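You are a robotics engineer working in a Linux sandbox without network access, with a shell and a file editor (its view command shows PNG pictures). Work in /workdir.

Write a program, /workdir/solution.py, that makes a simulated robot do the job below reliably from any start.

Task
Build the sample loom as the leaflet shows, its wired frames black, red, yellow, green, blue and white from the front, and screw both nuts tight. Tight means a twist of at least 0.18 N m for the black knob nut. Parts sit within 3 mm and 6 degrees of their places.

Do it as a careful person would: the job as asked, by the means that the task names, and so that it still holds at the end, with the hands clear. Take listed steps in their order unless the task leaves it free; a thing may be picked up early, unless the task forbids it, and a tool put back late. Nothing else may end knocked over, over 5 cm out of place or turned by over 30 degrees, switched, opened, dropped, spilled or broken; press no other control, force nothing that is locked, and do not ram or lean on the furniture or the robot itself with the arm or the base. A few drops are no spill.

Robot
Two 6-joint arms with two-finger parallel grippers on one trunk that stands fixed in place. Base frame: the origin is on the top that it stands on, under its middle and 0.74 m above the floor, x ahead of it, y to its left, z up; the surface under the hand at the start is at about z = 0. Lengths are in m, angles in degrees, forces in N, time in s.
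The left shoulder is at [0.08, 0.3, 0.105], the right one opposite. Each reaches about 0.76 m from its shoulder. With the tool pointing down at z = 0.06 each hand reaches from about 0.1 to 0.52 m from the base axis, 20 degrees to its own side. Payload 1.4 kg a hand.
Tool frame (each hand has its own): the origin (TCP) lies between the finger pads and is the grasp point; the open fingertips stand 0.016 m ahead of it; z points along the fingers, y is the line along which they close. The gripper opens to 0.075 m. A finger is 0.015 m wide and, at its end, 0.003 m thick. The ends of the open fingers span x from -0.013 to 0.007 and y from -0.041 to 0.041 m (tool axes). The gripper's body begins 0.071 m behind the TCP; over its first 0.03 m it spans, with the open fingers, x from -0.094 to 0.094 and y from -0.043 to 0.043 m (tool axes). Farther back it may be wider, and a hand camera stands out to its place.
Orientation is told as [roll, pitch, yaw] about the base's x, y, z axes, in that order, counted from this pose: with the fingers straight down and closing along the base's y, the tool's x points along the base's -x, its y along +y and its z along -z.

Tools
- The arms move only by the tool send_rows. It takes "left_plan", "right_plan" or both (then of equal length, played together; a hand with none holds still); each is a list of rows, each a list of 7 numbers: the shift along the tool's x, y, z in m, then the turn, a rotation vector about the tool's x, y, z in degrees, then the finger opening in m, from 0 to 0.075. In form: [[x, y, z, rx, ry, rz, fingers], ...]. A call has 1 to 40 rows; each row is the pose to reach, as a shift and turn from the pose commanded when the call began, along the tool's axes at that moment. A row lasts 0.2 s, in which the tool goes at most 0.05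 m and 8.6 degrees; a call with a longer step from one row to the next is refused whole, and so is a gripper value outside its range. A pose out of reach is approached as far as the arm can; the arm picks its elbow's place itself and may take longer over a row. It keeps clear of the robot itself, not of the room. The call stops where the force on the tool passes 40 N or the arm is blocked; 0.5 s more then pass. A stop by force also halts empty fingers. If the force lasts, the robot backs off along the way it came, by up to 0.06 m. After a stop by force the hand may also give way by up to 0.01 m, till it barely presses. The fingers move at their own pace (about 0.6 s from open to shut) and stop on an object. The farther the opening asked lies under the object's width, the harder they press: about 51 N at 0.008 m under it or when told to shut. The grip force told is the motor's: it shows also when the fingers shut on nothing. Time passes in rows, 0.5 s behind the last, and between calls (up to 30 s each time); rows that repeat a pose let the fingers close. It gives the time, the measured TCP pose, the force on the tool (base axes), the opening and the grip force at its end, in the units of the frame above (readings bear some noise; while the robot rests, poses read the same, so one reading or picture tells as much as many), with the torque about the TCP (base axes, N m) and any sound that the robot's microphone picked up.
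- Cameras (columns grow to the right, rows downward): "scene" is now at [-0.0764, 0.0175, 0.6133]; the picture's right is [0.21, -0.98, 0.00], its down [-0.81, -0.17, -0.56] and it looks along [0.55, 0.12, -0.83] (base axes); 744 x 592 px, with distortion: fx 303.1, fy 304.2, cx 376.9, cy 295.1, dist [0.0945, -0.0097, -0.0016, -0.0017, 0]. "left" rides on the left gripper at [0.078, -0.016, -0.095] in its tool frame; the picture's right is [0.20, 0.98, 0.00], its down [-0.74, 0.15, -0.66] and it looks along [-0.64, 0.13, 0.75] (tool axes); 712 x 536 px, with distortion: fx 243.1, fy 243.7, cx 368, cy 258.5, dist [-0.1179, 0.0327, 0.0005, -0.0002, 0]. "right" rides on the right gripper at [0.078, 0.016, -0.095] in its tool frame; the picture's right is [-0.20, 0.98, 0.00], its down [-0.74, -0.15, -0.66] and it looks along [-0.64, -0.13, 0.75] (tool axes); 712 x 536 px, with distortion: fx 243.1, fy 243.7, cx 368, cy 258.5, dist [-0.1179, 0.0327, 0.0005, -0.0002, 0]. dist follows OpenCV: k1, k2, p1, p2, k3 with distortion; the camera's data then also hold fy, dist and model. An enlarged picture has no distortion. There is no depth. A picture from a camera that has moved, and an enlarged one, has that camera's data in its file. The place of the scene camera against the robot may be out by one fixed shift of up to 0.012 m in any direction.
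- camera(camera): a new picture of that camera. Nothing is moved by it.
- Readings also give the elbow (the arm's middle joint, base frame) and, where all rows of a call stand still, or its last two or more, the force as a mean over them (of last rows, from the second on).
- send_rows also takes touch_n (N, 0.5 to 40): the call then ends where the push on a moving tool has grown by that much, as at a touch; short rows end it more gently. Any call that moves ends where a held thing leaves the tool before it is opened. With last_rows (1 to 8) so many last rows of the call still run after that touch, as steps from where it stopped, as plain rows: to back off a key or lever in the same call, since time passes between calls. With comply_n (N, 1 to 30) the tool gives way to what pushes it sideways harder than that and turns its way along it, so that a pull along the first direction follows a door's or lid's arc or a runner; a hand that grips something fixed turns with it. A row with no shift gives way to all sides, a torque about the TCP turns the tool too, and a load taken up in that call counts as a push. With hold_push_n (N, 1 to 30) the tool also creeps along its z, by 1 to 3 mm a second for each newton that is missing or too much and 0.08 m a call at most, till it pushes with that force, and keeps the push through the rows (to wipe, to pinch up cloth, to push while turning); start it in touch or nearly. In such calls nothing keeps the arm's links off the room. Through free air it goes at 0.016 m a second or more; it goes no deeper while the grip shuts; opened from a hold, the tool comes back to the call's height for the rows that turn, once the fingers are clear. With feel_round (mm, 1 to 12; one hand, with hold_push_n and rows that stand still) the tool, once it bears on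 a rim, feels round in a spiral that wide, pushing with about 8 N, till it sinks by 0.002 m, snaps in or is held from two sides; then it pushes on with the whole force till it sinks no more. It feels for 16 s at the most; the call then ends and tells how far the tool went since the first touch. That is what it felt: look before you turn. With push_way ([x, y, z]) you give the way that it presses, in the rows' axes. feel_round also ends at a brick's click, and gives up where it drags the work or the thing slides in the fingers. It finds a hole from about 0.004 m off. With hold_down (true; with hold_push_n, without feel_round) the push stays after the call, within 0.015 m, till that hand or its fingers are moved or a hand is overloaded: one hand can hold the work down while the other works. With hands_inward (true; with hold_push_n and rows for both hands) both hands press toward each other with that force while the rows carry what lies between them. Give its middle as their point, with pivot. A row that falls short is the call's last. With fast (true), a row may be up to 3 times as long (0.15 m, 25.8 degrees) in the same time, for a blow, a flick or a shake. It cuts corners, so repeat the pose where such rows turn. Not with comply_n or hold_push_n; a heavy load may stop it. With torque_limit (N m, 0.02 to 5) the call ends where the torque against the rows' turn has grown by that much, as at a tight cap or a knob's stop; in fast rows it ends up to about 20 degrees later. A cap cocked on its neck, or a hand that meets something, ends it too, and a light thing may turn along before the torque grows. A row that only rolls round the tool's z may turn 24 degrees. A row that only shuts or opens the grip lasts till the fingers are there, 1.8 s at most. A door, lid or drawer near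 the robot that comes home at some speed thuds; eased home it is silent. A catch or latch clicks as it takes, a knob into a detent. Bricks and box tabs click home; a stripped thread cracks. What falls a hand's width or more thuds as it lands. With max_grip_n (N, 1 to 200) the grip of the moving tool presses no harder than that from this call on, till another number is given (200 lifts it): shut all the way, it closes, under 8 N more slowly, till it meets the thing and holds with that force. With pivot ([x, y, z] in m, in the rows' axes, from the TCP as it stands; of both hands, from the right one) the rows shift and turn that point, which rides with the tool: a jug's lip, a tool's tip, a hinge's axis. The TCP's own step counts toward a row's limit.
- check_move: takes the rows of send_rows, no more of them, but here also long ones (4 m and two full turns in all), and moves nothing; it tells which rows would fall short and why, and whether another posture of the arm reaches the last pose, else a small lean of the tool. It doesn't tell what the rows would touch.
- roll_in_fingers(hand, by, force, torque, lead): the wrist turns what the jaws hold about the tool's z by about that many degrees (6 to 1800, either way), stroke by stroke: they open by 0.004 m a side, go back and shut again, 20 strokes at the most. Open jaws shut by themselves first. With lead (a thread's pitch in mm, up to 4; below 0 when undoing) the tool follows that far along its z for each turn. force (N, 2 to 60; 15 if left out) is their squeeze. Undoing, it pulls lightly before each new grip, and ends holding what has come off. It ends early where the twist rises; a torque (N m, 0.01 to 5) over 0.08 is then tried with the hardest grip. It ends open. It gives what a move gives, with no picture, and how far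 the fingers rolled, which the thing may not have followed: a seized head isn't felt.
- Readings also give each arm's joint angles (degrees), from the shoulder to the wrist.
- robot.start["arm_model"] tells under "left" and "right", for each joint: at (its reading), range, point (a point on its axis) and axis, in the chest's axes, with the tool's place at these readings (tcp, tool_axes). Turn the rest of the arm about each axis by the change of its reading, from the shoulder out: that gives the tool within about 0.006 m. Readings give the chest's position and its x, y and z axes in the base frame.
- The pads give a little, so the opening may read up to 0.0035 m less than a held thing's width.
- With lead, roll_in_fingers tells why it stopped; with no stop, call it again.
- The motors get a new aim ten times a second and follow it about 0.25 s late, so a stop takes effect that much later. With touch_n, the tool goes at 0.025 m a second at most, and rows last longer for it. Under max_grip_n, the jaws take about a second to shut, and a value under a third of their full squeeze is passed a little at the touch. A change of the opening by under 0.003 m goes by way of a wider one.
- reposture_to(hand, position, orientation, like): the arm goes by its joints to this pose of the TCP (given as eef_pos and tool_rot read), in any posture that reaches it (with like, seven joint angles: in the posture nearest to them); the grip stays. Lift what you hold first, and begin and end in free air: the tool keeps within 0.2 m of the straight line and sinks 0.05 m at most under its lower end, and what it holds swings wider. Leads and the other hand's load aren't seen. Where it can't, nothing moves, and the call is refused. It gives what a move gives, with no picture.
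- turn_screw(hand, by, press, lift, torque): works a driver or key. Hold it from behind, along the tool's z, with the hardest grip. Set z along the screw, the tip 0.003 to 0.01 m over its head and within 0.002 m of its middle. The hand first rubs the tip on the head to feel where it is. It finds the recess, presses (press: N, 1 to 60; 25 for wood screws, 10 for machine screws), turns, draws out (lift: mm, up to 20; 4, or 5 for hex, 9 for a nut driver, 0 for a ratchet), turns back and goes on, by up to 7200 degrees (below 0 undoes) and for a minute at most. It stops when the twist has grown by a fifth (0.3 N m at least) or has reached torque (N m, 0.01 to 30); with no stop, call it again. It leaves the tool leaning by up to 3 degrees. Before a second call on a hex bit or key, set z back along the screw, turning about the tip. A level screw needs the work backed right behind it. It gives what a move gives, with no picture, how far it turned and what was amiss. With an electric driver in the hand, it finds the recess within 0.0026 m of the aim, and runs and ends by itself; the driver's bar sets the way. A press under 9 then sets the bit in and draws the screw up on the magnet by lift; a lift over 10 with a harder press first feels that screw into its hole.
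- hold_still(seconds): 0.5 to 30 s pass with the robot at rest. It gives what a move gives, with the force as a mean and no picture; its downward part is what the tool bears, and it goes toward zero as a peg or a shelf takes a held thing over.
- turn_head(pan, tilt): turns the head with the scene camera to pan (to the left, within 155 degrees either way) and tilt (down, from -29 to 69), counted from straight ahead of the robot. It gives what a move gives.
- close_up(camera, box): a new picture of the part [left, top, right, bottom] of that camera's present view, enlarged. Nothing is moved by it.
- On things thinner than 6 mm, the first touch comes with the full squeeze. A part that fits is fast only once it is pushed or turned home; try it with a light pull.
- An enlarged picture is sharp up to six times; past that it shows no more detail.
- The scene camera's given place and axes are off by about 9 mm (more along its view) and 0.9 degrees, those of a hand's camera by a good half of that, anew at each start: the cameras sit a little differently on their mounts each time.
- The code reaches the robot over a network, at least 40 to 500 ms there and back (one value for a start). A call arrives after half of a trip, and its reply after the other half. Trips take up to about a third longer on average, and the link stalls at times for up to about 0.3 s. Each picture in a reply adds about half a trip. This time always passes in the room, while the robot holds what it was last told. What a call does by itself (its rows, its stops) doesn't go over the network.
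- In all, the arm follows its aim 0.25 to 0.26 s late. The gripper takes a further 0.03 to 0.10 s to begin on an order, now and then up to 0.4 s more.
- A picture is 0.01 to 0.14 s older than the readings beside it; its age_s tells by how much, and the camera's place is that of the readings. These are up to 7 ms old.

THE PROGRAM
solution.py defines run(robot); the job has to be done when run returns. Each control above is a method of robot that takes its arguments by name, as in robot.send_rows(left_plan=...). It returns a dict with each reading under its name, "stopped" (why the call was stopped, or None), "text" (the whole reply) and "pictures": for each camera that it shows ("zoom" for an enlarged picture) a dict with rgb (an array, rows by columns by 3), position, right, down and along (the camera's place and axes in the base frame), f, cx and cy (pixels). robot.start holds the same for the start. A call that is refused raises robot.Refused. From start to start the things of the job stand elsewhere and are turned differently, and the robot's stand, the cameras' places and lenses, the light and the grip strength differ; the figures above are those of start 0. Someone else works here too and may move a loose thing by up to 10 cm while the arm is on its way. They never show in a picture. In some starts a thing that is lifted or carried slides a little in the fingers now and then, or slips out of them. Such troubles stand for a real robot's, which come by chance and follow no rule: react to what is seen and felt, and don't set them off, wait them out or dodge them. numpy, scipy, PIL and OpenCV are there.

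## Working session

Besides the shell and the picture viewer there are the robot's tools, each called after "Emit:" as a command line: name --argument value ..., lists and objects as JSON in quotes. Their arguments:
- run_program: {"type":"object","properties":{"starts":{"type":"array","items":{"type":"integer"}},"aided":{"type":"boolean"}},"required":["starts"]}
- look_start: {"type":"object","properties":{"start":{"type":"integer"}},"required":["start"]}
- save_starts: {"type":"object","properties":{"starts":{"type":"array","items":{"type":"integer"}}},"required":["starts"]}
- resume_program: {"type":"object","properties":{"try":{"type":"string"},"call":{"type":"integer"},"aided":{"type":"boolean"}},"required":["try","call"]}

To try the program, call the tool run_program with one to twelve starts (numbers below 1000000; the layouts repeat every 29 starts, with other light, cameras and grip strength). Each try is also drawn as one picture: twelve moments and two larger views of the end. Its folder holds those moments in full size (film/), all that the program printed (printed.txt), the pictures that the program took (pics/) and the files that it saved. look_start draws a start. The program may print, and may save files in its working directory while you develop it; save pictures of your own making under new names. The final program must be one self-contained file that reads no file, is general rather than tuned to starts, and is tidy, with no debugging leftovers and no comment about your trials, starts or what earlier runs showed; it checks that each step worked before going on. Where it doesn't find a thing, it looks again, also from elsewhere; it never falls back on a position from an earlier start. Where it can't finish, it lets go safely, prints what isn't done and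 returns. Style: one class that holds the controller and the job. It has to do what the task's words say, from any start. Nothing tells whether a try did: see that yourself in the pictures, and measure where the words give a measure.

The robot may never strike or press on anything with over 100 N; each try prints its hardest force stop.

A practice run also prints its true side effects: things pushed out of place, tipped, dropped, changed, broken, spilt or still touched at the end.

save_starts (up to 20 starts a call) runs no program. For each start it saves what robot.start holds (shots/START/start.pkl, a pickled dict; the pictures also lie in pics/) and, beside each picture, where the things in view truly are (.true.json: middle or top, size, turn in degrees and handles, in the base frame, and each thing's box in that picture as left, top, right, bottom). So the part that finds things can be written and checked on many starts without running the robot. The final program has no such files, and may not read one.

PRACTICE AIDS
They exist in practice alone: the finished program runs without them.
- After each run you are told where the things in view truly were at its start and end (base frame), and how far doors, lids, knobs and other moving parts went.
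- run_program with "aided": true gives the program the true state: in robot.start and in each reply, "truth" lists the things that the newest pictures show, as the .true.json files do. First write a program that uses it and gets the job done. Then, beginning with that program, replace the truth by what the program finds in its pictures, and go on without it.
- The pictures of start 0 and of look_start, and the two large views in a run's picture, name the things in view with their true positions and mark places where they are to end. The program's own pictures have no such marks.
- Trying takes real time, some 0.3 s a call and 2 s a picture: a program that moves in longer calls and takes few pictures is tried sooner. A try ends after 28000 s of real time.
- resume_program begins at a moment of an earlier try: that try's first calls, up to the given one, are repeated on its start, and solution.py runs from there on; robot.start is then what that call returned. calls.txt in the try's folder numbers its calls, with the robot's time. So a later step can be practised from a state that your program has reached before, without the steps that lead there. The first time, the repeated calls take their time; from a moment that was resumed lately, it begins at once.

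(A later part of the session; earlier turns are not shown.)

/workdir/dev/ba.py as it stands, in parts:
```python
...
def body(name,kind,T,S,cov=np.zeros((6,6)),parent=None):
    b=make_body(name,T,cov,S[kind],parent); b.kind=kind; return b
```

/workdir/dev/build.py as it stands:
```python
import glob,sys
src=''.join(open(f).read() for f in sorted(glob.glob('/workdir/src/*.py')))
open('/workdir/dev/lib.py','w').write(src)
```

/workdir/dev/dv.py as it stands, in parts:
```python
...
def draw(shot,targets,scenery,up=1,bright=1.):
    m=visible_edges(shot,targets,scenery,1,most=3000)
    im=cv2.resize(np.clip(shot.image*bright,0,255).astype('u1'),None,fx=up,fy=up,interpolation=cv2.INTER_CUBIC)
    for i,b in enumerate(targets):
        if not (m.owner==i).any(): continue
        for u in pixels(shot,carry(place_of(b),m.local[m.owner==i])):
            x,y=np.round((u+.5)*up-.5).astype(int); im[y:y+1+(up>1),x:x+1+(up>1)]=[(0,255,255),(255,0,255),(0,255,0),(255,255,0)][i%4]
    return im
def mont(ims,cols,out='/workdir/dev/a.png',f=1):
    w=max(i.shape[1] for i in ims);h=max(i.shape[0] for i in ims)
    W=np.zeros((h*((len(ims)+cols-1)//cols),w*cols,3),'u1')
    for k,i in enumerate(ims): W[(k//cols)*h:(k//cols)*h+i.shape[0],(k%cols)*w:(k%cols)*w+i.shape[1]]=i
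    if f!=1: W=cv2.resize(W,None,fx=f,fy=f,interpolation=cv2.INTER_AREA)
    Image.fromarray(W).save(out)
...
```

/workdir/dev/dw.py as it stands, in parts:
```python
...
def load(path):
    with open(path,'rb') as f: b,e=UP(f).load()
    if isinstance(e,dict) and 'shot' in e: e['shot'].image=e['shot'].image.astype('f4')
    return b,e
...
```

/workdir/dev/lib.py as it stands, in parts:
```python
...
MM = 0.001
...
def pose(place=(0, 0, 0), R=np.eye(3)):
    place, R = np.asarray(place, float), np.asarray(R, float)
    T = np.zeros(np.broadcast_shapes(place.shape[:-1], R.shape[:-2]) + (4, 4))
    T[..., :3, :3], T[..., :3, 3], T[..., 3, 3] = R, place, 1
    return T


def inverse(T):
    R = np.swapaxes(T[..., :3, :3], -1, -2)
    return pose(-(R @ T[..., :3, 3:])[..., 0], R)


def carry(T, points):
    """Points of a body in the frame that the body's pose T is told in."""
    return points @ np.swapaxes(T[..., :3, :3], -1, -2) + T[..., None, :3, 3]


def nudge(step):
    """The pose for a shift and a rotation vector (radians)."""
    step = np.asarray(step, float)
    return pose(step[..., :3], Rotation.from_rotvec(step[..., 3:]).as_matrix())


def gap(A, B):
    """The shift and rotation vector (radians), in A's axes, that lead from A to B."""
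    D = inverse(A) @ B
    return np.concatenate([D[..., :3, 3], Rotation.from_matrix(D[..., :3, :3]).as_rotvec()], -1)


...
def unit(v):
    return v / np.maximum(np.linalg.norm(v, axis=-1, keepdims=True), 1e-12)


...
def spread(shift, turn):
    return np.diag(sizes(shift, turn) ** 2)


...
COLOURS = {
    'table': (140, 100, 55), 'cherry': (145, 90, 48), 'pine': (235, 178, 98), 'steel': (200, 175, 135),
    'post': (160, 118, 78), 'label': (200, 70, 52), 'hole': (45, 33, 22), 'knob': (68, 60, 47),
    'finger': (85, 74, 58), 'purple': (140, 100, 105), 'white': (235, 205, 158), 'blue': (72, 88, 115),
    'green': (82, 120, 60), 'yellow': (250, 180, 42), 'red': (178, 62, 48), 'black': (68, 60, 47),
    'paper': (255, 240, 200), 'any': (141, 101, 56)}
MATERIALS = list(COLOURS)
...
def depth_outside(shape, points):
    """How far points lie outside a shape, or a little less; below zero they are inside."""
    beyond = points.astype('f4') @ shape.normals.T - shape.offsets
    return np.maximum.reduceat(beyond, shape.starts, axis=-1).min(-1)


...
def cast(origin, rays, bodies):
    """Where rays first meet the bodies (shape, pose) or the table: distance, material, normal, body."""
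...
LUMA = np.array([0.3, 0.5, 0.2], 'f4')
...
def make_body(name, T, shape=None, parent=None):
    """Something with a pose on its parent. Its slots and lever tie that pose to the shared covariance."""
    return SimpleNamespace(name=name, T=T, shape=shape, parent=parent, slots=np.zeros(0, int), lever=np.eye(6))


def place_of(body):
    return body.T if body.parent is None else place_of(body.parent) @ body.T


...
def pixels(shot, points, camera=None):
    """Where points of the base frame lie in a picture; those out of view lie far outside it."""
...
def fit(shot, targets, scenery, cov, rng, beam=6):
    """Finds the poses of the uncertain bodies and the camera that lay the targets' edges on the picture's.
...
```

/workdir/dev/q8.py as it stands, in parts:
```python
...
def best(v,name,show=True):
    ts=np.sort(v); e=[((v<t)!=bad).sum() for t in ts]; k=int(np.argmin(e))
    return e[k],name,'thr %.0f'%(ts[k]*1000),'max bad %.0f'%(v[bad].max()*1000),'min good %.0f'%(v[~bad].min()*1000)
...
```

Emit:
run_program --starts '[22,19]'

```text
start 22: the program ran to its end; ended at 1371 s after 933 calls; force stops 0; side effects: none; picture: runs/027_start22/film.png
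truly, at the start (base frame, m): loom base middle [0.347, 0.039, 0.078], turned -90.0 degrees; loom side frame middle [0.349, 0.45, 0.058], turned -91.0 degrees; loom side frame middle [0.396, 0.328, 0.058], turned -90.0 degrees; red heddle shaft middle [0.457, -0.192, 0.047], turned -90.0 degrees; yellow heddle shaft middle [0.352, -0.192, 0.047], turned -90.0 degrees; green heddle shaft middle [0.492, -0.192, 0.047], turned -90.0 degrees; blue heddle shaft middle [0.422, -0.192, 0.047], turned -90.0 degrees; black reed middle [0.527, -0.192, 0.047], turned -90.0 degrees; white raddle middle [0.387, -0.192, 0.047], turned -90.0 degrees; purple warp beam middle [0.614, -0.198, 0.016], turned 102.0 degrees; bare cloth beam middle [0.223, -0.208, 0.016], turned -77.0 degrees; cross bar middle [0.285, 0.276, 0.008], turned 10.0 degrees; cross bar middle [0.147, 0.134, 0.008], turned -90.0 degrees; top rail middle [0.375, 0.21, 0.006], turned 176.0 degrees; black knob nut middle [0.434, 0.27, 0.008], turned -93.0 degrees; black knob nut middle [0.511, 0.273, 0.008], turned -82.0 degrees
truly, at the end (base frame, m): loom base middle [0.347, 0.039, 0.078], turned -90.0 degrees; loom side frame middle [0.348, 0.11, 0.074], turned -90.0 degrees; loom side frame middle [0.347, -0.033, 0.074], turned -90.0 degrees; red heddle shaft middle [0.324, 0.038, 0.087], turned -90.0 degrees; yellow heddle shaft middle [0.34, 0.039, 0.087], turned -90.0 degrees; green heddle shaft middle [0.355, 0.038, 0.087], turned -90.0 degrees; blue heddle shaft middle [0.371, 0.039, 0.087], turned -90.0 degrees; black reed middle [0.305, 0.038, 0.087], turned -90.0 degrees; white raddle middle [0.39, 0.039, 0.087], turned -90.0 degrees; purple warp beam middle [0.428, 0.038, 0.051], turned 90.0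 degrees; bare cloth beam middle [0.267, 0.039, 0.051], turned -90.0 degrees; cross bar middle [0.236, 0.039, 0.068], turned -90.0 degrees; cross bar middle [0.458, 0.038, 0.068], turned -90.0 degrees; top rail middle [0.346, 0.039, 0.137], turned 90.0 degrees; black knob nut middle [0.347, 0.14, 0.151], turned -103.0 degrees; black knob nut middle [0.346, -0.062, 0.151], turned -131.0 degrees
white: it does not go down

start 19: the program ran to its end; ended at 1728 s after 966 calls; force stops 0; side effects: none; picture: runs/027_start19/film.png
truly, at the start (base frame, m): loom base middle [0.375, 0.227, 0.078], turned -91.0 degrees; loom side frame middle [0.355, 0.624, 0.064], turned -90.0 degrees; loom side frame middle [0.355, 0.572, 0.064], turned -90.0 degrees; red heddle shaft middle [0.457, 0.008, 0.047], turned -90.0 degrees; yellow heddle shaft middle [0.352, 0.008, 0.047], turned -90.0 degrees; green heddle shaft middle [0.492, 0.008, 0.047], turned -90.0 degrees; blue heddle shaft middle [0.422, 0.008, 0.047], turned -90.0 degrees; black reed middle [0.527, 0.008, 0.047], turned -90.0 degrees; white raddle middle [0.387, 0.008, 0.047], turned -90.0 degrees; purple warp beam middle [0.298, -0.043, 0.016], turned -105.0 degrees; bare cloth beam middle [0.156, 0.007, 0.016], turned -39.0 degrees; cross bar middle [0.158, 0.438, 0.008], turned -17.0 degrees; cross bar middle [0.383, 0.447, 0.008], turned -1.0 degrees; top rail middle [0.398, 0.392, 0.006], turned 175.0 degrees; black knob nut middle [0.401, 0.507, 0.008], turned -90.0 degrees; black knob nut middle [0.468, 0.488, 0.008], turned -82.0 degrees
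truly, at the end (base frame, m): loom base middle [0.375, 0.227, 0.078], turned -91.0 degrees; loom side frame middle [0.376, 0.298, 0.074], turned -91.0 degrees; loom side frame middle [0.374, 0.155, 0.074], turned -91.0 degrees; red heddle shaft middle [0.457, 0.008, 0.047], turned -90.0 degrees; yellow heddle shaft middle [0.328, -0.241, 0.007], turned 70.0 degrees; green heddle shaft middle [0.383, 0.226, 0.087], turned -91.0 degrees; blue heddle shaft middle [0.399, 0.227, 0.087], turned -91.0 degrees; black reed middle [0.527, 0.008, 0.047], turned -90.0 degrees; white raddle middle [0.417, 0.227, 0.087], turned -91.0 degrees; purple warp beam middle [0.455, 0.226, 0.051], turned -91.0 degrees; bare cloth beam middle [0.295, 0.227, 0.051], turned -91.0 degrees; cross bar middle [0.486, 0.225, 0.068], turned 89.0 degrees; cross bar middle [0.264, 0.228, 0.068], turned -90.0 degrees; top rail middle [0.398, 0.392, 0.006], turned 175.0 degrees; black knob nut middle [0.401, 0.507, 0.008], turned -90.0 degrees; black knob nut middle [0.468, 0.488, 0.008], turned -82.0 degrees
cloth: it is not where it was
bar: it does not lie in its seat
yellow: it slipped out of the fingers
yellow: not found: yellow
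yellow: not found: yellow
yellow: not found: yellow
yellow: not found: yellow
yellow: not found: yellow
yellow: not found: yellow
yellow: not found: yellow
yellow: not found: yellow
yellow: not found: yellow
yellow: not found: yellow
yellow: no grip reaches both the part and its place
yellow: no grip reaches both the part and its place
yellow: no grip reaches both the part and its place
yellow: no grip reaches both the part and its place
yellow: no grip reaches both the part and its place
Not done: yellow, red, black, rail, nut, nut
```

```bash
cd /workdir; cat > dev/u0.py <<'E'
from dw import *
CASES=[(135,'side',(0.433,0.328,0.034)),(136,'side',(0.408,0.288,0.067)),(137,'side',(0.338,0.066,0.027)),(139,'cloth',(0.209,-0.11,0.016)),(139,'red',(0.334,-0.006,0.059)),(140,'bar',(0.527,0.38,0.008)),(140,'blue',(0.438,0.242,0.085)),(141,'rail',(0.364,0.087,0.136)),(141,'nut',(0.383,-0.057,0.024)),(142,'black',(0.511,-0.111,0.055)),(142,'cloth',(0.137,-0.052,0.016)),(143,'yellow',(0.293,-0.07,0.07)),(143,'bar',(0.28,0.06,0.087))]
def case(i):
    s,n,t=CASES[i]
    b,e=load(f'/workdir/runs/026_start{s}/drops/{n}.pkl')
    for sh in e['shots']: sh.image=sh.image.astype('f4')
    return b,e,np.array(t)
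if __name__=='__main__':
    ims=[]
    for i in map(int,sys.argv[1:]):
        b,e,t=case(i); print(i,CASES[i],e['centre'],[(s.camera.name,s.size.tolist(),int(s.focal[0])) for s in e['shots']])
        for k in range(5):
            ims.append(cv2.resize(e['shots'][k].image.astype('u1'),(400,300),interpolation=cv2.INTER_AREA) if k<len(e['shots']) else np.zeros((300,400,3),'u1'))
    mont(ims,5)
E
cd dev; python3 u0.py 0 4 7 11 12
```

```text
0 (135, 'side', (0.433, 0.328, 0.034)) [0.48 0.28 0.04] [('scene', [744, 590], 1188), ('left', [712, 539], 227), ('left', [712, 539], 219), ('left', [712, 539], 265), ('left', [712, 539], 509)]
4 (139, 'red', (0.334, -0.006, 0.059)) [0.36 0.01 0.04] [('scene', [744, 590], 1152), ('right', [712, 539], 237), ('left', [712, 539], 245), ('left', [712, 539], 219), ('left', [712, 539], 396)]
7 (141, 'rail', (0.364, 0.087, 0.136)) [0.37 0.08 0.04] [('scene', [744, 590], 1226), ('right', [712, 539], 248), ('left', [712, 539], 219), ('left', [712, 539], 262), ('left', [712, 539], 276)]
11 (143, 'yellow', (0.293, -0.07, 0.07)) [ 0.34 -0.02  0.04] [('scene', [744, 590], 1156), ('left', [712, 539], 229), ('right', [712, 539], 244), ('right', [712, 539], 443), ('right', [712, 539], 219)]
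12 (143, 'bar', (0.28, 0.06, 0.087)) [0.27 0.06 0.04] [('scene', [744, 590], 1089), ('right', [712, 539], 219), ('left', [712, 539], 238), ('left', [712, 539], 425), ('left', [712, 539], 219)]
```

View /workdir/dev/a.png

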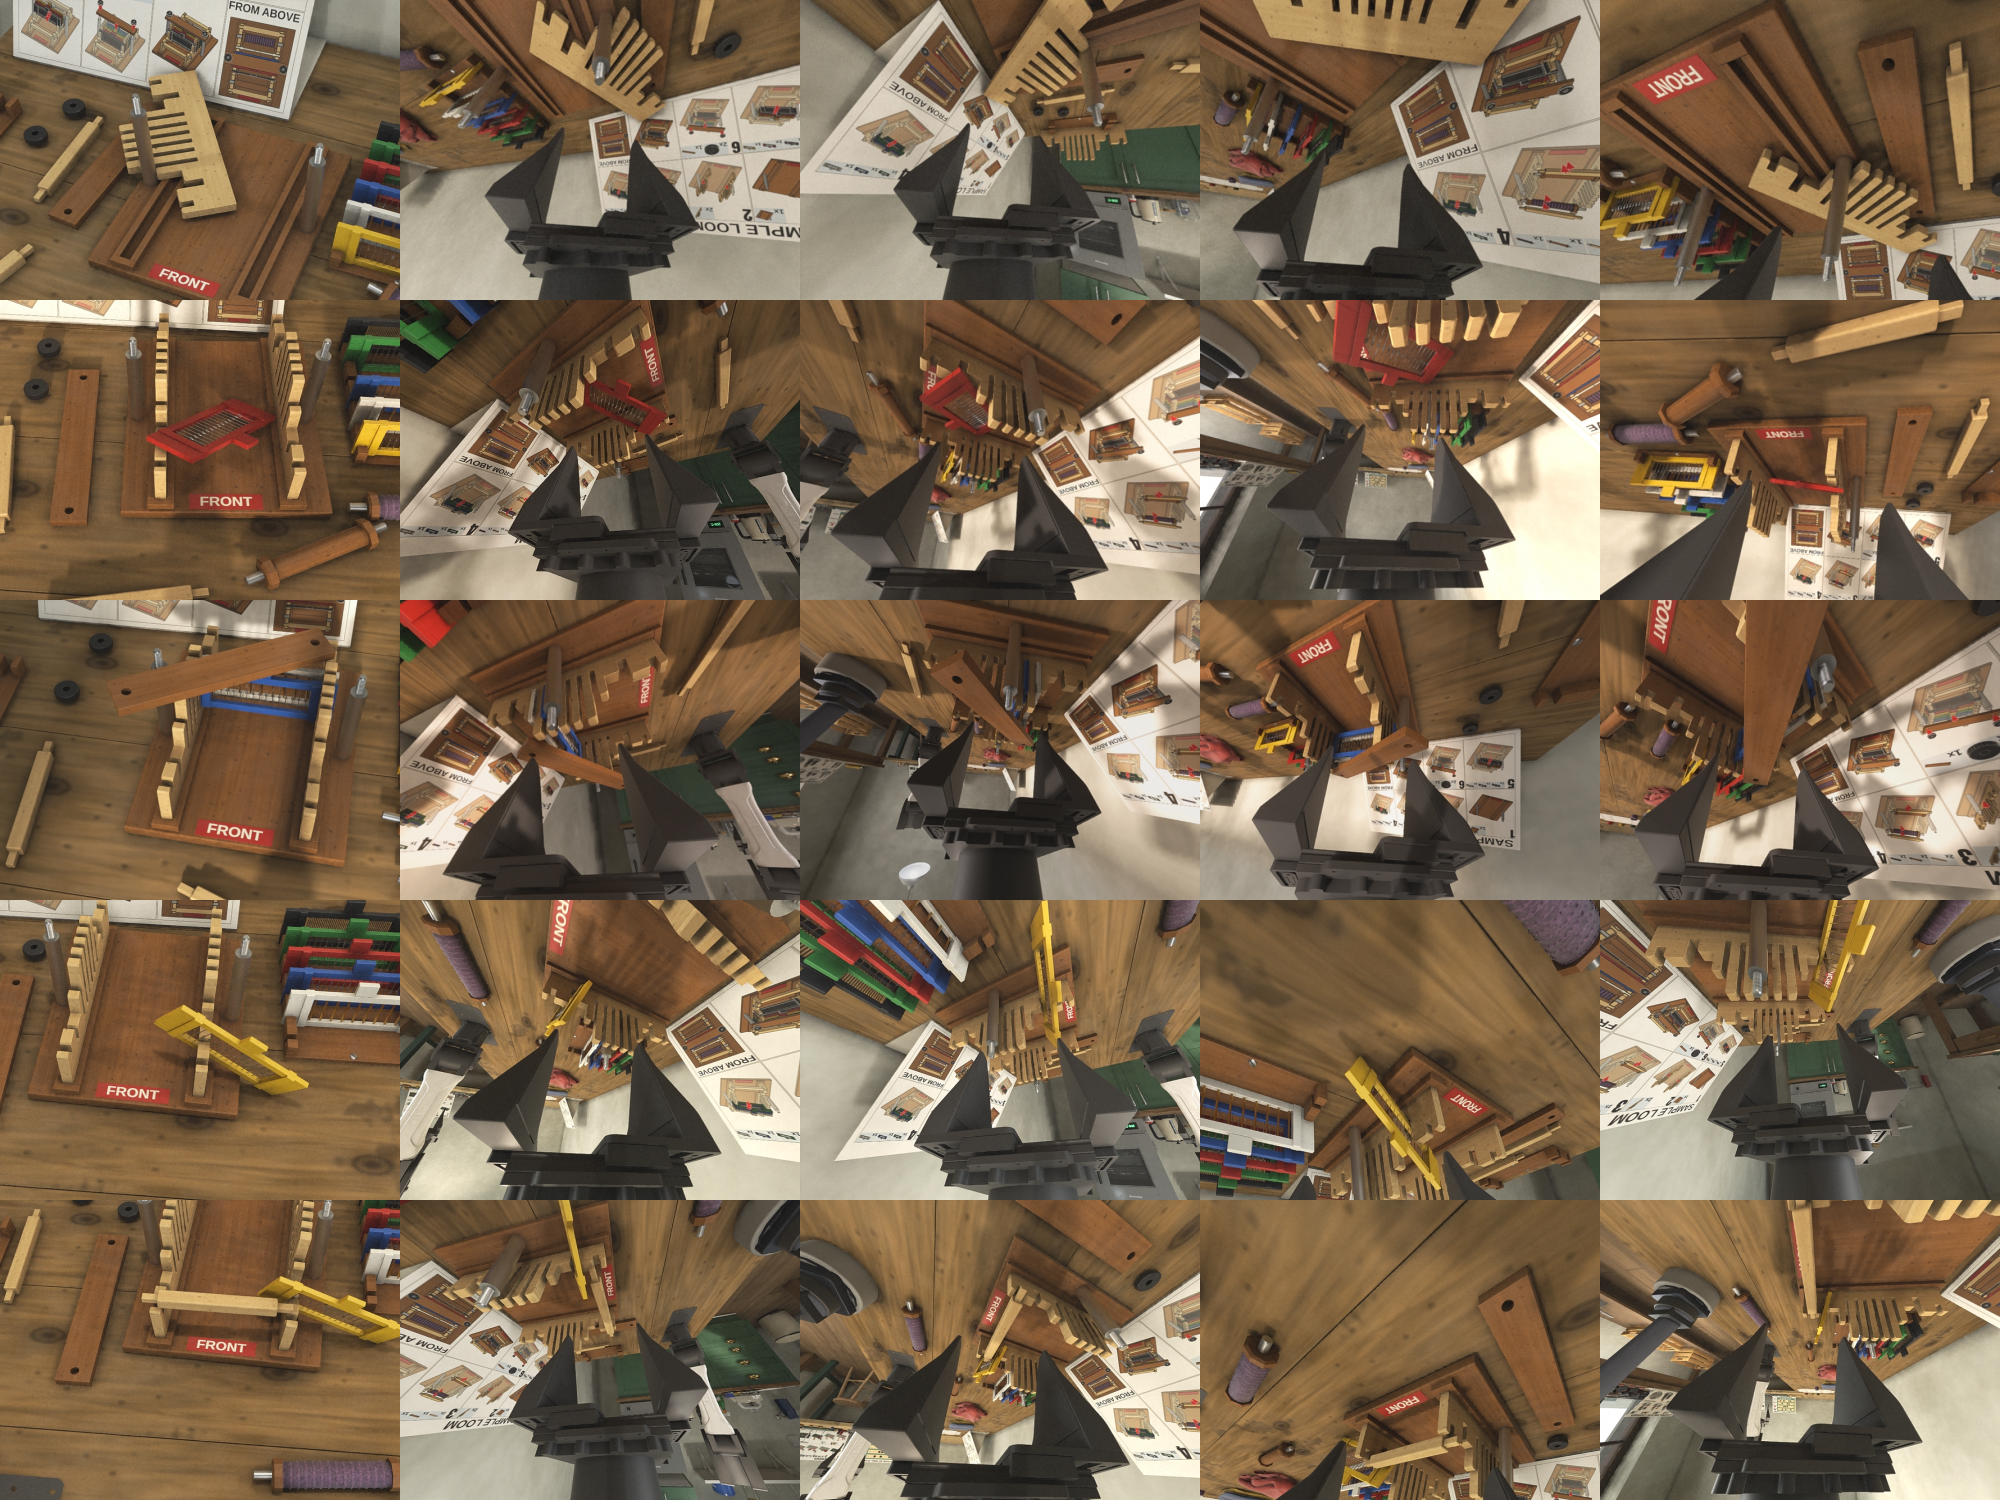

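```bash
cd /workdir; cp -r src src_027; cat > src/e2_trace.py <<'E'


# ---------------------------------------------------------------- searching for a part that may lie any way

TABLE = np.array([[0.02, -0.55], [0.72, 0.8]])
VOXEL = 0.004


def material_misfit(image, colour):
    """How unlike each pixel is to a material of that colour, in light or in shade."""
    shade = np.log((image @ LUMA + 2) / (colour @ LUMA))
    tint = np.log((image + 15) / (np.minimum(np.exp(shade)[..., None] * colour, 255) + 15))
    return np.sqrt(1 + tint.var(-1) / 0.022 ** 2 + (shade / np.where(shade > 0, 0.3, 0.6)) ** 2) - 1


def likeness(shot, shape):
    """A small picture of how much better a part explains each pixel than the scenery does, and the scenery's distance."""
    camera, size = place_of(shot.camera), shot.size // 2
    image = cv2.resize(cv2.GaussianBlur(shot.image, (0, 0), 0.8), tuple(size), interpolation=cv2.INTER_AREA)
    grid = np.stack(np.meshgrid(*[2 * np.arange(n) + 0.5 for n in size]), -1).reshape(-1, 2)
    rays = unit(np.c_[(grid - shot.centre) / shot.focal, np.ones(len(grid))]) @ camera[:3, :3].T
    distance, material, _, _ = cast(camera[:3, 3], rays, [(body.shape, body.T) for body in shot.scenery])
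    ends = camera[:2, 3] + rays[:, :2] * distance[:, None]
    material[((ends < TABLE[0]) | (ends > TABLE[1])).any(1)] = MATERIALS.index('paper')
    material, colours = material.reshape(size[::-1]), np.array(list(COLOURS.values()), 'f4')
    known = ~np.isin(material, [MATERIALS.index(name) for name in ('paper', 'finger')])
    if known.sum() > 500:
        colours *= np.median((image / colours[material])[known], axis=0)
    usual = np.full(size[::-1], 3.0)
    for index in np.unique(material):
        mask = (material == index).astype('u1')
        inside = cv2.erode(mask, np.ones((3, 3))) > 0
        if inside.sum() > 300:
            colours[index] = np.median(image[inside], axis=0)
        usual = np.where(cv2.dilate(mask, np.ones((5, 5))), np.minimum(usual, material_misfit(image, colours[index])), usual)
    own = np.min([material_misfit(image, colours[index]) for index in shape.materials[:1]], axis=0)
    return np.clip(np.minimum(usual, 2.5) - own, -2, 2).astype('f4'), distance.reshape(material.shape).astype('f4')
E
mv src/e_search.py src/e1_search.py; python3 dev/build.py; cat > dev/u1.py <<'E'
from u0 import *
ims=[]
for i in map(int,sys.argv[1:]):
    b,e,t=case(i); t0=time.time()
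    for k in range(5):
        if k>=len(e['shots']): ims.append(np.zeros((240,320,3),'u1')); continue
        sh=e['shots'][k]; l,d=likeness(sh,e['part'].shape)
        im=np.stack([np.clip(l,0,2)*127,np.clip(l,0,2)*127,np.clip(-l,0,2)*70],-1).astype('u1')
        u=pixels(sh,t)/2; im=np.ascontiguousarray(im); cv2.circle(im,tuple(np.clip(u,-999,999).astype(int).tolist()),4,(255,0,0),1)
        ims.append(cv2.resize(im,(320,240),interpolation=cv2.INTER_AREA))
    print(i,CASES[i][1],time.time()-t0)
mont(ims,5)
E
cd dev; python3 u1.py 0 3 7 8 9 12
```

```text
0 side 2.8900229930877686
3 cloth 2.470412015914917
7 rail 2.7315850257873535
8 nut 2.7775871753692627
9 black 2.8059818744659424
12 bar 2.4228708744049072
```

View /workdir/dev/a.png

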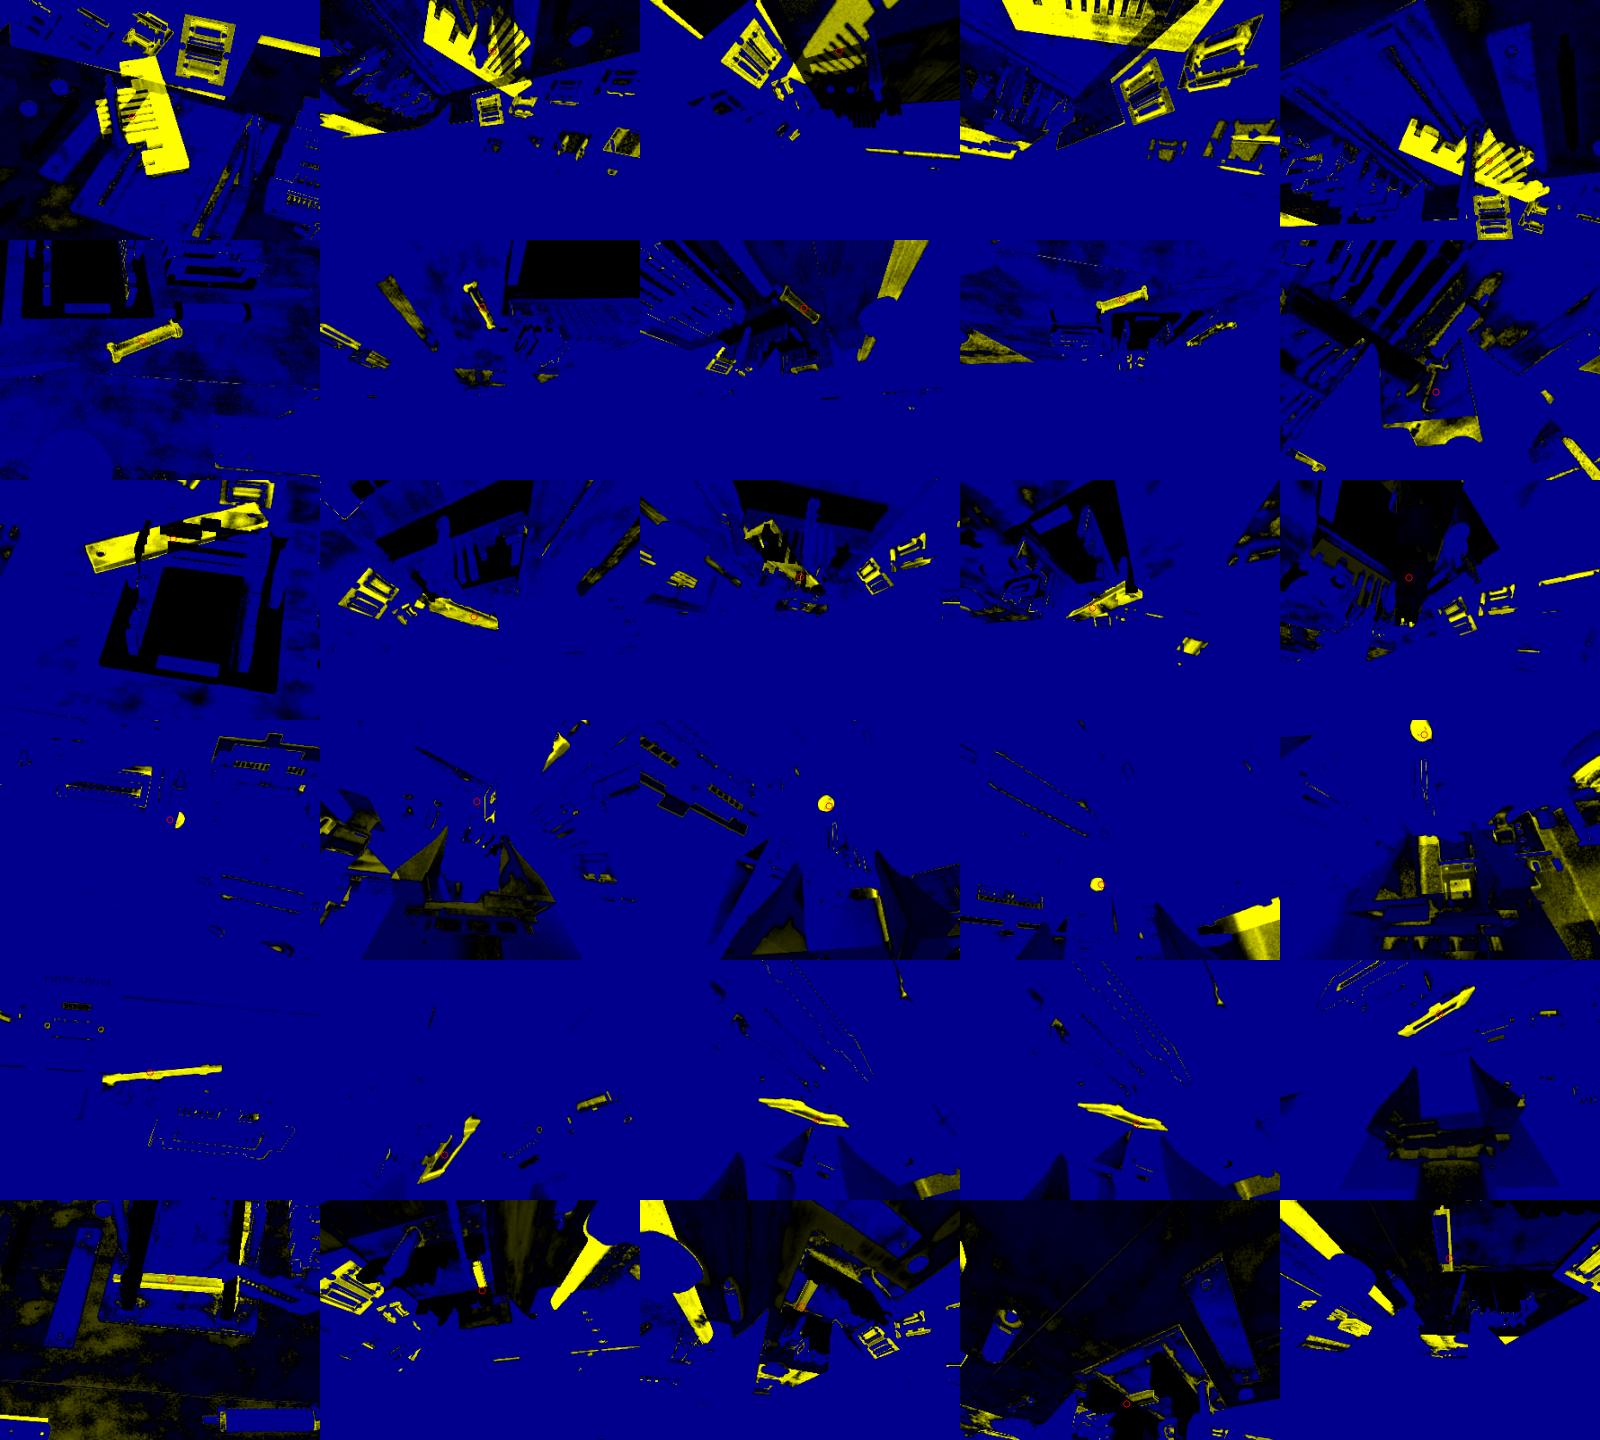

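```bash
cd /workdir; cat > src/e2_trace.py <<'E'


# ---------------------------------------------------------------- searching for a part that may lie any way

TABLE = np.array([[0.0, -0.6], [0.75, 0.8]])
VOXEL = 0.004


def material_misfit(image, colour):
    """How unlike each pixel is to a material of that colour, in light or in shade."""
    shade = np.log((image @ LUMA + 2) / (colour @ LUMA + 2))
    tint = np.log((image + 15) / (np.minimum(np.exp(shade)[..., None] * colour, 255) + 15))
    return np.sqrt(1 + tint.var(-1) / 0.022 ** 2 + (shade / np.where(shade > 0, 0.3, 0.6)) ** 2) - 1


def likeness(shot, shape):
    """Half-size pictures of how much better a part's colour explains each pixel than the scenery, and of its distance."""
    camera, size = place_of(shot.camera), shot.size // 2
    image = cv2.resize(cv2.GaussianBlur(shot.image, (0, 0), 0.8), tuple(size), interpolation=cv2.INTER_AREA)
    grid = np.stack(np.meshgrid(*[2 * np.arange(n) + 0.5 for n in size]), -1).reshape(-1, 2)
    rays = unit(np.c_[(grid - shot.centre) / shot.focal, np.ones(len(grid))]) @ camera[:3, :3].T
    distance, material, _, _ = cast(camera[:3, 3], rays, [(body.shape, body.T) for body in shot.scenery])
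    ends = camera[:2, 3] + rays[:, :2] * distance[:, None]
    material[((ends < TABLE[0]) | (ends > TABLE[1])).any(1)] = MATERIALS.index('paper')
    material, colours = material.reshape(size[::-1]), np.array(list(COLOURS.values()), 'f4')
    known = ~np.isin(material, [MATERIALS.index(name) for name in ('paper', 'finger')])
    if known.sum() > 500:
        colours *= np.median(((image + 1) / colours[material])[known], axis=0)
    usual = np.full(size[::-1], 2.5)
    for index in np.unique(material):
        mask = (material == index).astype('u1')
        inside = image[cv2.erode(mask, np.ones((3, 3))) > 0]
        if len(inside) > 300 and material_misfit(np.median(inside, axis=0), colours[index]) < 2.5:
            colours[index] = np.median(inside, axis=0)
        usual = np.where(cv2.dilate(mask, np.ones((5, 5))), np.minimum(usual, material_misfit(image, colours[index])), usual)
    better = np.clip(usual - material_misfit(image, colours[shape.materials[0]]), -1.5, np.where(known, 2, 0.5))
    return better.astype('f4'), distance.reshape(known.shape).astype('f4')


def evidence(shots, shape, points):
    """How much the pictures speak for a part's filling each point of a plane or block; hidden points say nothing."""
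    total, views = 0.0, 0.0
    for shot in shots:
        spots = pixels(shot, points).reshape(len(points), -1, 2).astype('f4')
        better, distance = [cv2.remap(picture, spots / 2 - 0.25, None, cv2.INTER_LINEAR, borderValue=0).reshape(points.shape[:-1])
                            for picture in likeness(shot, shape)]
        shown = np.linalg.norm(points - place_of(shot.camera)[:3, 3], axis=-1) < distance + VOXEL
        total, views = total + better * shown, views + shown
    return total / (views + 1.5)


def filling(shape, count, rng):
    """Random points inside a shape."""
    points = rng.uniform(shape.low, shape.high, (8 * count, 3))
    return points[depth_outside(shape, points) < 0][:count]


def likely_poses(shots, shape, centre, rng, wanted=6):
    """Poses round a place in which the part fills what has its colour from all sides, with their scores."""
    low = np.r_[centre[:2] - 0.22, -2 * VOXEL]
    grid = low + np.moveaxis(np.indices((111, 111, 55)), 0, -1) * VOXEL
    volume = evidence(shots, shape, grid)
    for body in shots[0].scenery:
        local = carry(inverse(body.T), grid)
        near = ((local > body.shape.low) & (local < body.shape.high)).all(-1)
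        near[near] = depth_outside(body.shape, local[near]) < -1.5 * MM
        volume[near] = -1
    volume[grid[..., 2] < 0] = -1
    inner = filling(shape, 200, rng)

    def scores(poses, count):
        cells = np.rint((carry(poses, inner[:count]) - low) / VOXEL).astype(int)
        return volume.take(np.ravel_multi_index(np.moveaxis(cells, -1, 0), volume.shape, mode='clip')).mean(-1)

    volume[[0, -1]] = volume[:, [0, -1]] = volume[..., -1] = -0.3
    odds = np.maximum(volume, 0).ravel() ** 3 + 1e-9
    poses = pose(grid.reshape(-1, 3)[rng.choice(len(odds), 40000, p=odds / odds.sum())], Rotation.random(40000, rng).as_matrix())
    poses = poses @ pose(-rng.choice(inner, len(poses)))
    for kept, count, step in ((600, 40, 0.35), (200, 80, 0.2), (60, 200, 0.1)):
        poses = poses[np.argsort(-scores(poses, count))[:kept]]
        for _ in range(12):
            steps = rng.standard_normal((kept, 20, 6)) * rng.uniform(0.1, 1, (kept, 20, 1)) ** 2 * step
            steps *= [0.08, 0.08, 0.08, 1.5, 1.5, 1.5] * (rng.random((kept, 20, 6)) < 0.6) * (np.arange(20) > 0)[:, None]
            pivots = pose(rng.choice(inner, (kept, 20)))
            trials = poses[:, None] @ pivots @ nudge(steps.reshape(-1, 6)).reshape(kept, 20, 4, 4) @ inverse(pivots)
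            poses = trials[np.arange(kept), scores(trials, count).argmax(1)]
    found = []
    for score, T in sorted(zip(scores(poses, 200), poses), key=lambda entry: -entry[0]):
        corners = carry(T, shape.corners)
        if all(cKDTree(carry(other, shape.corners)).query(corners)[0].max() > 0.012 for _, other in found):
            found.append((score, T))
    return found[:wanted]


def fit_to_all(shots, shape, T, rng):
    """Lays a part's edges on one picture after the other. Returns the share that found an edge, and the pose."""
    body, cov = make_body('sought', T, shape), np.kron(np.diag([1, 0]), spread(5, 6))
    body.slots = np.arange(6)
    for _ in range(2):
        support = count = 0
        for shot in shots:
            shot.camera.slots = 6 + body.slots
            cov[6:], cov[:, 6:] = 0, 0
            cov[6:, 6:] = spread(1, 0.25)
            result = fit(shot, [body], shot.scenery + [body], cov, rng, 3)
            if result is not None:
                support, count = support + result.support * result.count ** 0.5, count + result.count ** 0.5
                if result.score > 0.35:
                    body.T, cov = body.T @ nudge(result.step[:6]), result.cov
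        cov[:6, :6] += spread(1.5, 1.5)
    return support / (count + 3), body.T
E
python3 dev/build.py; cat > dev/u2.py <<'E'
from u0 import *
ims=[]
for i in map(int,sys.argv[1:]):
    b,e,t=case(i); t0=time.time(); shape=e['part'].shape; shots=e['shots']
    mid=(shape.low+shape.high)/2
    f=likely_poses(shots,shape,e['centre'],b.rng); t1=time.time()
    print(i,CASES[i][1],'search %.1f'%(t1-t0)); best=None
    for sc,T in f:
        sup,T2=fit_to_all(shots,shape,T,b.rng)
        print('   %.2f'%sc,(carry(T,mid[None])[0]-t)*1000,'-> %.2f'%sup,(carry(T2,mid[None])[0]-t)*1000,'up',T2[2,:3],f6(gap(T,T2)))
        if best is None or sup>best[0]: best=sup,T2
    print('   fit %.1f'%(time.time()-t1))
    body=make_body('x',best[1],shape)
    ims.append(cv2.resize(draw(shots[0],[body],shots[0].scenery+[body],2),(496,394),interpolation=cv2.INTER_AREA))
mont(ims,4,out='/workdir/dev/a%s.png'%sys.argv[1])
E
cd dev; export OMP_NUM_THREADS=1; (python3 u2.py 0 1 2 3 4 5 6 > /tmp/o1 2>&1 &) ; python3 u2.py 7 8 9 10 11 12 > /tmp/o2 2>&1; sleep 15; cat /tmp/o1 /tmp/o2 | cut -c1-150
```

```text
7 rail search 4.5
   0.74 [ 9.72 -5.06 -3.02] -> 0.28 [ 9.75 -9.28 10.88] up [-0.63  0.04  0.77] [-10.8 -2.4 9.4 | -4.18 -1.54 0.03]
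   0.73 [  9.27 -11.57  -2.19] -> 0.60 [ 7.71 -6.34 -0.94] up [-0.01  0.03 -1.  ] [-0.4 5.4 -1.3 | 2.20 -25.70 -3.85]
   0.72 [ 5.94 -7.3  -1.29] -> 0.60 [ 7.73 -6.32 -0.96] up [-0.    0.03 -1.  ] [-1.9 0.0 -0.8 | 4.01 -13.13 -1.09]
   0.71 [ 4.92 -0.36 -3.83] -> 0.62 [ 7.73 -6.26 -1.01] up [0.01 0.03 1.  ] [-3.1 -6.0 2.2 | -4.05 -39.08 -6.36]
   0.70 [12.42 -6.44 -5.8 ] -> 0.24 [17.39 -0.14  3.3 ] up [-0.54  0.06 -0.84] [-0.0 -4.4 -11.3 | -5.22 7.45 8.90]
   0.70 [  9.7  -10.65  -3.04] -> 0.60 [ 7.74 -6.32 -0.97] up [-0.    0.03 -1.  ] [0.4 4.9 -1.6 | 4.52 -34.15 2.28]
   fit 3.5
8 nut search 4.3
   1.28 [ 1.61 -7.92 -0.81] -> 0.36 [ 0.91 -7.01  1.1 ] up [0.74 0.32 0.59] [1.5 -0.6 1.5 | 5.81 -6.45 0.03]
   fit 0.3
9 black search 4.6
   1.10 [-2.55 -6.34 -1.65] -> 0.66 [-2.19 -8.25 -0.62] up [-0.73  0.32  0.6 ] [-2.1 1.4 -0.1 | -1.07 2.07 -0.36]
   1.06 [-2.77 -6.32 -2.33] -> 0.66 [-2.19 -8.21 -0.59] up [-0.73  0.32  0.6 ] [-2.7 7.0 0.7 | 6.70 2.07 -0.01]
   1.04 [ 10.28 -13.32 -12.12] -> 0.59 [ 12.97 -13.27 -12.71] up [-0.73 -0.32 -0.6 ] [0.2 -4.4 2.6 | -7.14 -2.09 2.09]
   1.02 [-2.83 -8.63 -0.93] -> 0.66 [-2.19 -8.28 -0.6 ] up [-0.73  0.32  0.6 ] [-2.7 -7.0 0.5 | -9.48 2.57 -1.49]
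   1.02 [ 14.67 -14.01 -16.86] -> 0.59 [ 12.97 -13.27 -12.7 ] up [-0.73 -0.32 -0.6 ] [-1.9 -2.2 -3.9 | -1.81 -0.22 0.79]
   1.00 [-3.84 -9.53  1.24] -> 0.49 [-1.13 -7.76  0.23] up [-0.74  0.25  0.63] [-4.7 4.1 -2.0 | 8.03 4.44 -0.99]
   fit 4.1
10 cloth search 4.0
   0.72 [-2.09 -0.76 -0.84] -> 0.52 [-2.58 -1.65 -0.12] up [ 1.   -0.01  0.01] [0.7 -0.9 -0.5 | 0.67 3.64 -0.06]
   0.67 [-1.73 -2.47  1.83] -> 0.52 [-2.52 -1.6  -0.04] up [ 0.71 -0.   -0.7 ] [-1.1 -0.4 1.9 | 5.74 -17.25 3.63]
   fit 0.8
11 yellow search 4.3
   0.10 [-6.27 18.82  2.7 ] -> 0.76 [-7.44 16.41  6.17] up [0.16 0.51 0.85] [-0.1 -1.2 4.4 | -1.21 0.52 0.47]
   0.06 [-8.29 17.06  3.07] -> 0.75 [-7.45 16.41  6.18] up [-0.16 -0.51  0.85] [1.6 -4.9 3.0 | -5.58 -4.52 0.31]
   -0.03 [  0.2   27.88 -14.73] -> 0.72 [ -1.64  25.44 -10.67] up [ 0.16 -0.51 -0.85] [1.4 -4.0 -4.9 | -5.44 -2.15 0.73]
   -0.05 [ -37.7  -164.65   63.91] -> 0.16 [ -37.7  -164.65   63.91] up [-0.07  0.96  0.28] [0.0 0.0 0.0 | 0.00 0.00 0.00]
   -0.06 [ -0.58  27.07 -13.29] -> 0.72 [ -1.59  25.4  -10.64] up [-0.16  0.51 -0.85] [-2.3 -2.0 -3.2 | -2.24 2.94 -0.28]
   -0.09 [-10.03  18.67   3.23] -> 0.75 [-7.48 16.43  6.16] up [-0.16 -0.51  0.85] [-10.7 -0.1 4.1 | 0.01 10.84 -0.57]
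   fit 4.3
12 bar search 4.0
   0.59 [ -1.34   0.12 -10.58] -> 0.72 [-4.12 -4.21 -1.19] up [-1.   -0.02 -0.06] [-10.4 2.4 0.3 | -1.37 -10.67 10.11]
   0.58 [-3.45 -6.79 -6.28] -> 0.72 [-4.09 -4.26 -1.2 ] up [-0.06  0.02 -1.  ] [0.2 2.7 -5.0 | 0.97 2.07 -0.63]
   0.57 [ -0.11  -4.79 -12.38] -> 0.72 [-4.13 -4.2  -1.27] up [ 0.06 -0.02 -1.  ] [5.7 -4.0 -9.6 | -15.93 -47.05 -1.45]
   0.57 [-2.01 -5.23 -9.32] -> 0.41 [-3.28 -3.38 -1.68] up [ 0.85  0.03 -0.53] [5.9 2.7 -4.6 | 1.18 14.33 4.69]
   0.56 [-3.19  7.32 -7.24] -> 0.72 [-4.12 -4.23 -1.19] up [-0.06  0.02 -1.  ] [1.0 -11.0 -7.0 | 3.54 -4.10 -0.35]
   fit 2.5
```

```bash
cd /workdir/dev; cat /tmp/o1 | cut -c1-110 | awk '/search/{n=0} {n++; if(n<=4) print}'; python3 -c "
from dv import *
a=np.array(Image.open('a0.png'));b=np.array(Image.open('a7.png'));mont([a,b],1)"
```

```text
0 side search 4.6
   0.93 [ 6.87 -3.83  4.18] -> 0.84 [ 7.19 -1.19 -0.62] up [-0.02  1.    0.  ] [-2.3 1.8 1.8 | 6.75 0.63 -1.16
   0.91 [ 9.59 -5.02 -0.28] -> 0.84 [ 7.19 -1.19 -0.61] up [-0.02  1.    0.  ] [-1.2 0.2 4.5 | 0.59 1.19 0.41]
   0.90 [  7.34 -25.44  14.36] -> 0.84 [ 7.27 -1.26 -0.7 ] up [-0.02  1.    0.  ] [-17.4 8.7 19.7 | 34.55 6.12
1 side search 4.2
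   0.22 [ 9.56 -8.4  -2.03] -> 0.69 [ 9.77 -9.24 -1.78] up [0.08 0.   1.  ] [0.6 2.0 0.3 | 1.14 -0.78 0.71]
   0.20 [  6.68 -13.34  -8.92] -> 0.69 [ 9.77 -9.22 -1.79] up [0.08 0.   1.  ] [1.2 9.2 8.0 | 15.12 -4.47 0.94
   0.19 [  7.85 -11.97  -3.85] -> 0.69 [ 9.77 -9.22 -1.78] up [0.08 0.   1.  ] [-1.5 8.6 2.8 | 11.78 -0.43 1.3
2 side search 4.5
   0.89 [ 4.17 -4.13  2.47] -> 0.85 [ 4.76 -4.36  0.06] up [0.  1.  0.1] [0.5 -0.9 -0.1 | 1.55 0.07 -1.08]
   0.89 [ 4.02 -3.26  1.45] -> 0.86 [ 4.76 -4.33  0.06] up [0.  1.  0.1] [0.5 -6.2 1.2 | -4.82 0.55 3.15]
   0.88 [ 4.54 -1.29 -4.38] -> 0.86 [ 4.76 -4.33  0.07] up [0.  1.  0.1] [-1.0 -5.0 3.5 | -9.68 1.50 1.03]
3 cloth search 4.2
   0.39 [ 3.18 -3.61  2.19] -> 0.57 [ 4.56 -1.84  0.26] up [ 1.   -0.    0.01] [-1.7 0.8 -2.3 | -0.78 -6.40 2.
   0.38 [ 3.43 -1.41 -0.07] -> 0.51 [ 4.52 -1.97  0.41] up [ 0.89 -0.   -0.46] [0.2 -1.0 -0.8 | 1.27 -8.69 -3.
   0.35 [ 1.51 -4.2   6.18] -> 0.58 [ 4.58 -1.73  0.36] up [0.01 0.   1.  ] [-5.4 0.2 -4.5 | 7.20 15.99 -4.05]
4 red search 4.4
   0.54 [ 5.34 -1.53 -1.21] -> 0.65 [ 3.95  0.09 -0.34] up [0.89 0.41 0.19] [1.2 1.7 -0.4 | -0.73 -1.60 0.58]
   0.44 [15.33 14.57 -5.79] -> 0.60 [14.89 16.28 -4.11] up [-0.89  0.41 -0.19] [1.6 2.3 0.9 | 0.44 -3.87 -0.14
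   fit 1.6
5 bar search 5.0
   0.18 [33.23 45.86 18.56] -> 0.30 [27.76 48.86 21.31] up [-0.08 -0.16  0.98] [-5.9 0.8 3.4 | 8.40 6.13 3.80]
   0.18 [23.19 32.63 32.73] -> 0.33 [19.59 32.08 25.81] up [-0.52 -0.32 -0.79] [7.1 1.5 3.0 | -8.17 9.93 4.42]
   0.18 [34.51 48.61 23.33] -> 0.33 [27.02 40.93 14.66] up [-0.65 -0.29  0.7 ] [8.0 -5.7 -9.7 | 0.95 -16.29 7.
6 blue search 4.7
   -0.09 [ 71.38 -22.54 -36.35] -> 0.26 [ 67.04 -24.45 -29.8 ] up [-0.71  0.66 -0.23] [-4.1 2.7 -5.2 | -3.88 2
   -0.11 [ 87.98 -95.26 -59.16] -> 0.32 [ 85.05 -97.05 -62.11] up [ 0.62  0.21 -0.76] [0.4 4.7 1.0 | 4.30 -6.2
   -0.12 [ 103.01 -107.36  -69.81] -> 0.34 [ 100.25 -125.35  -75.9 ] up [ 0.73  0.12 -0.68] [-1.8 10.4 2.0 | -
```

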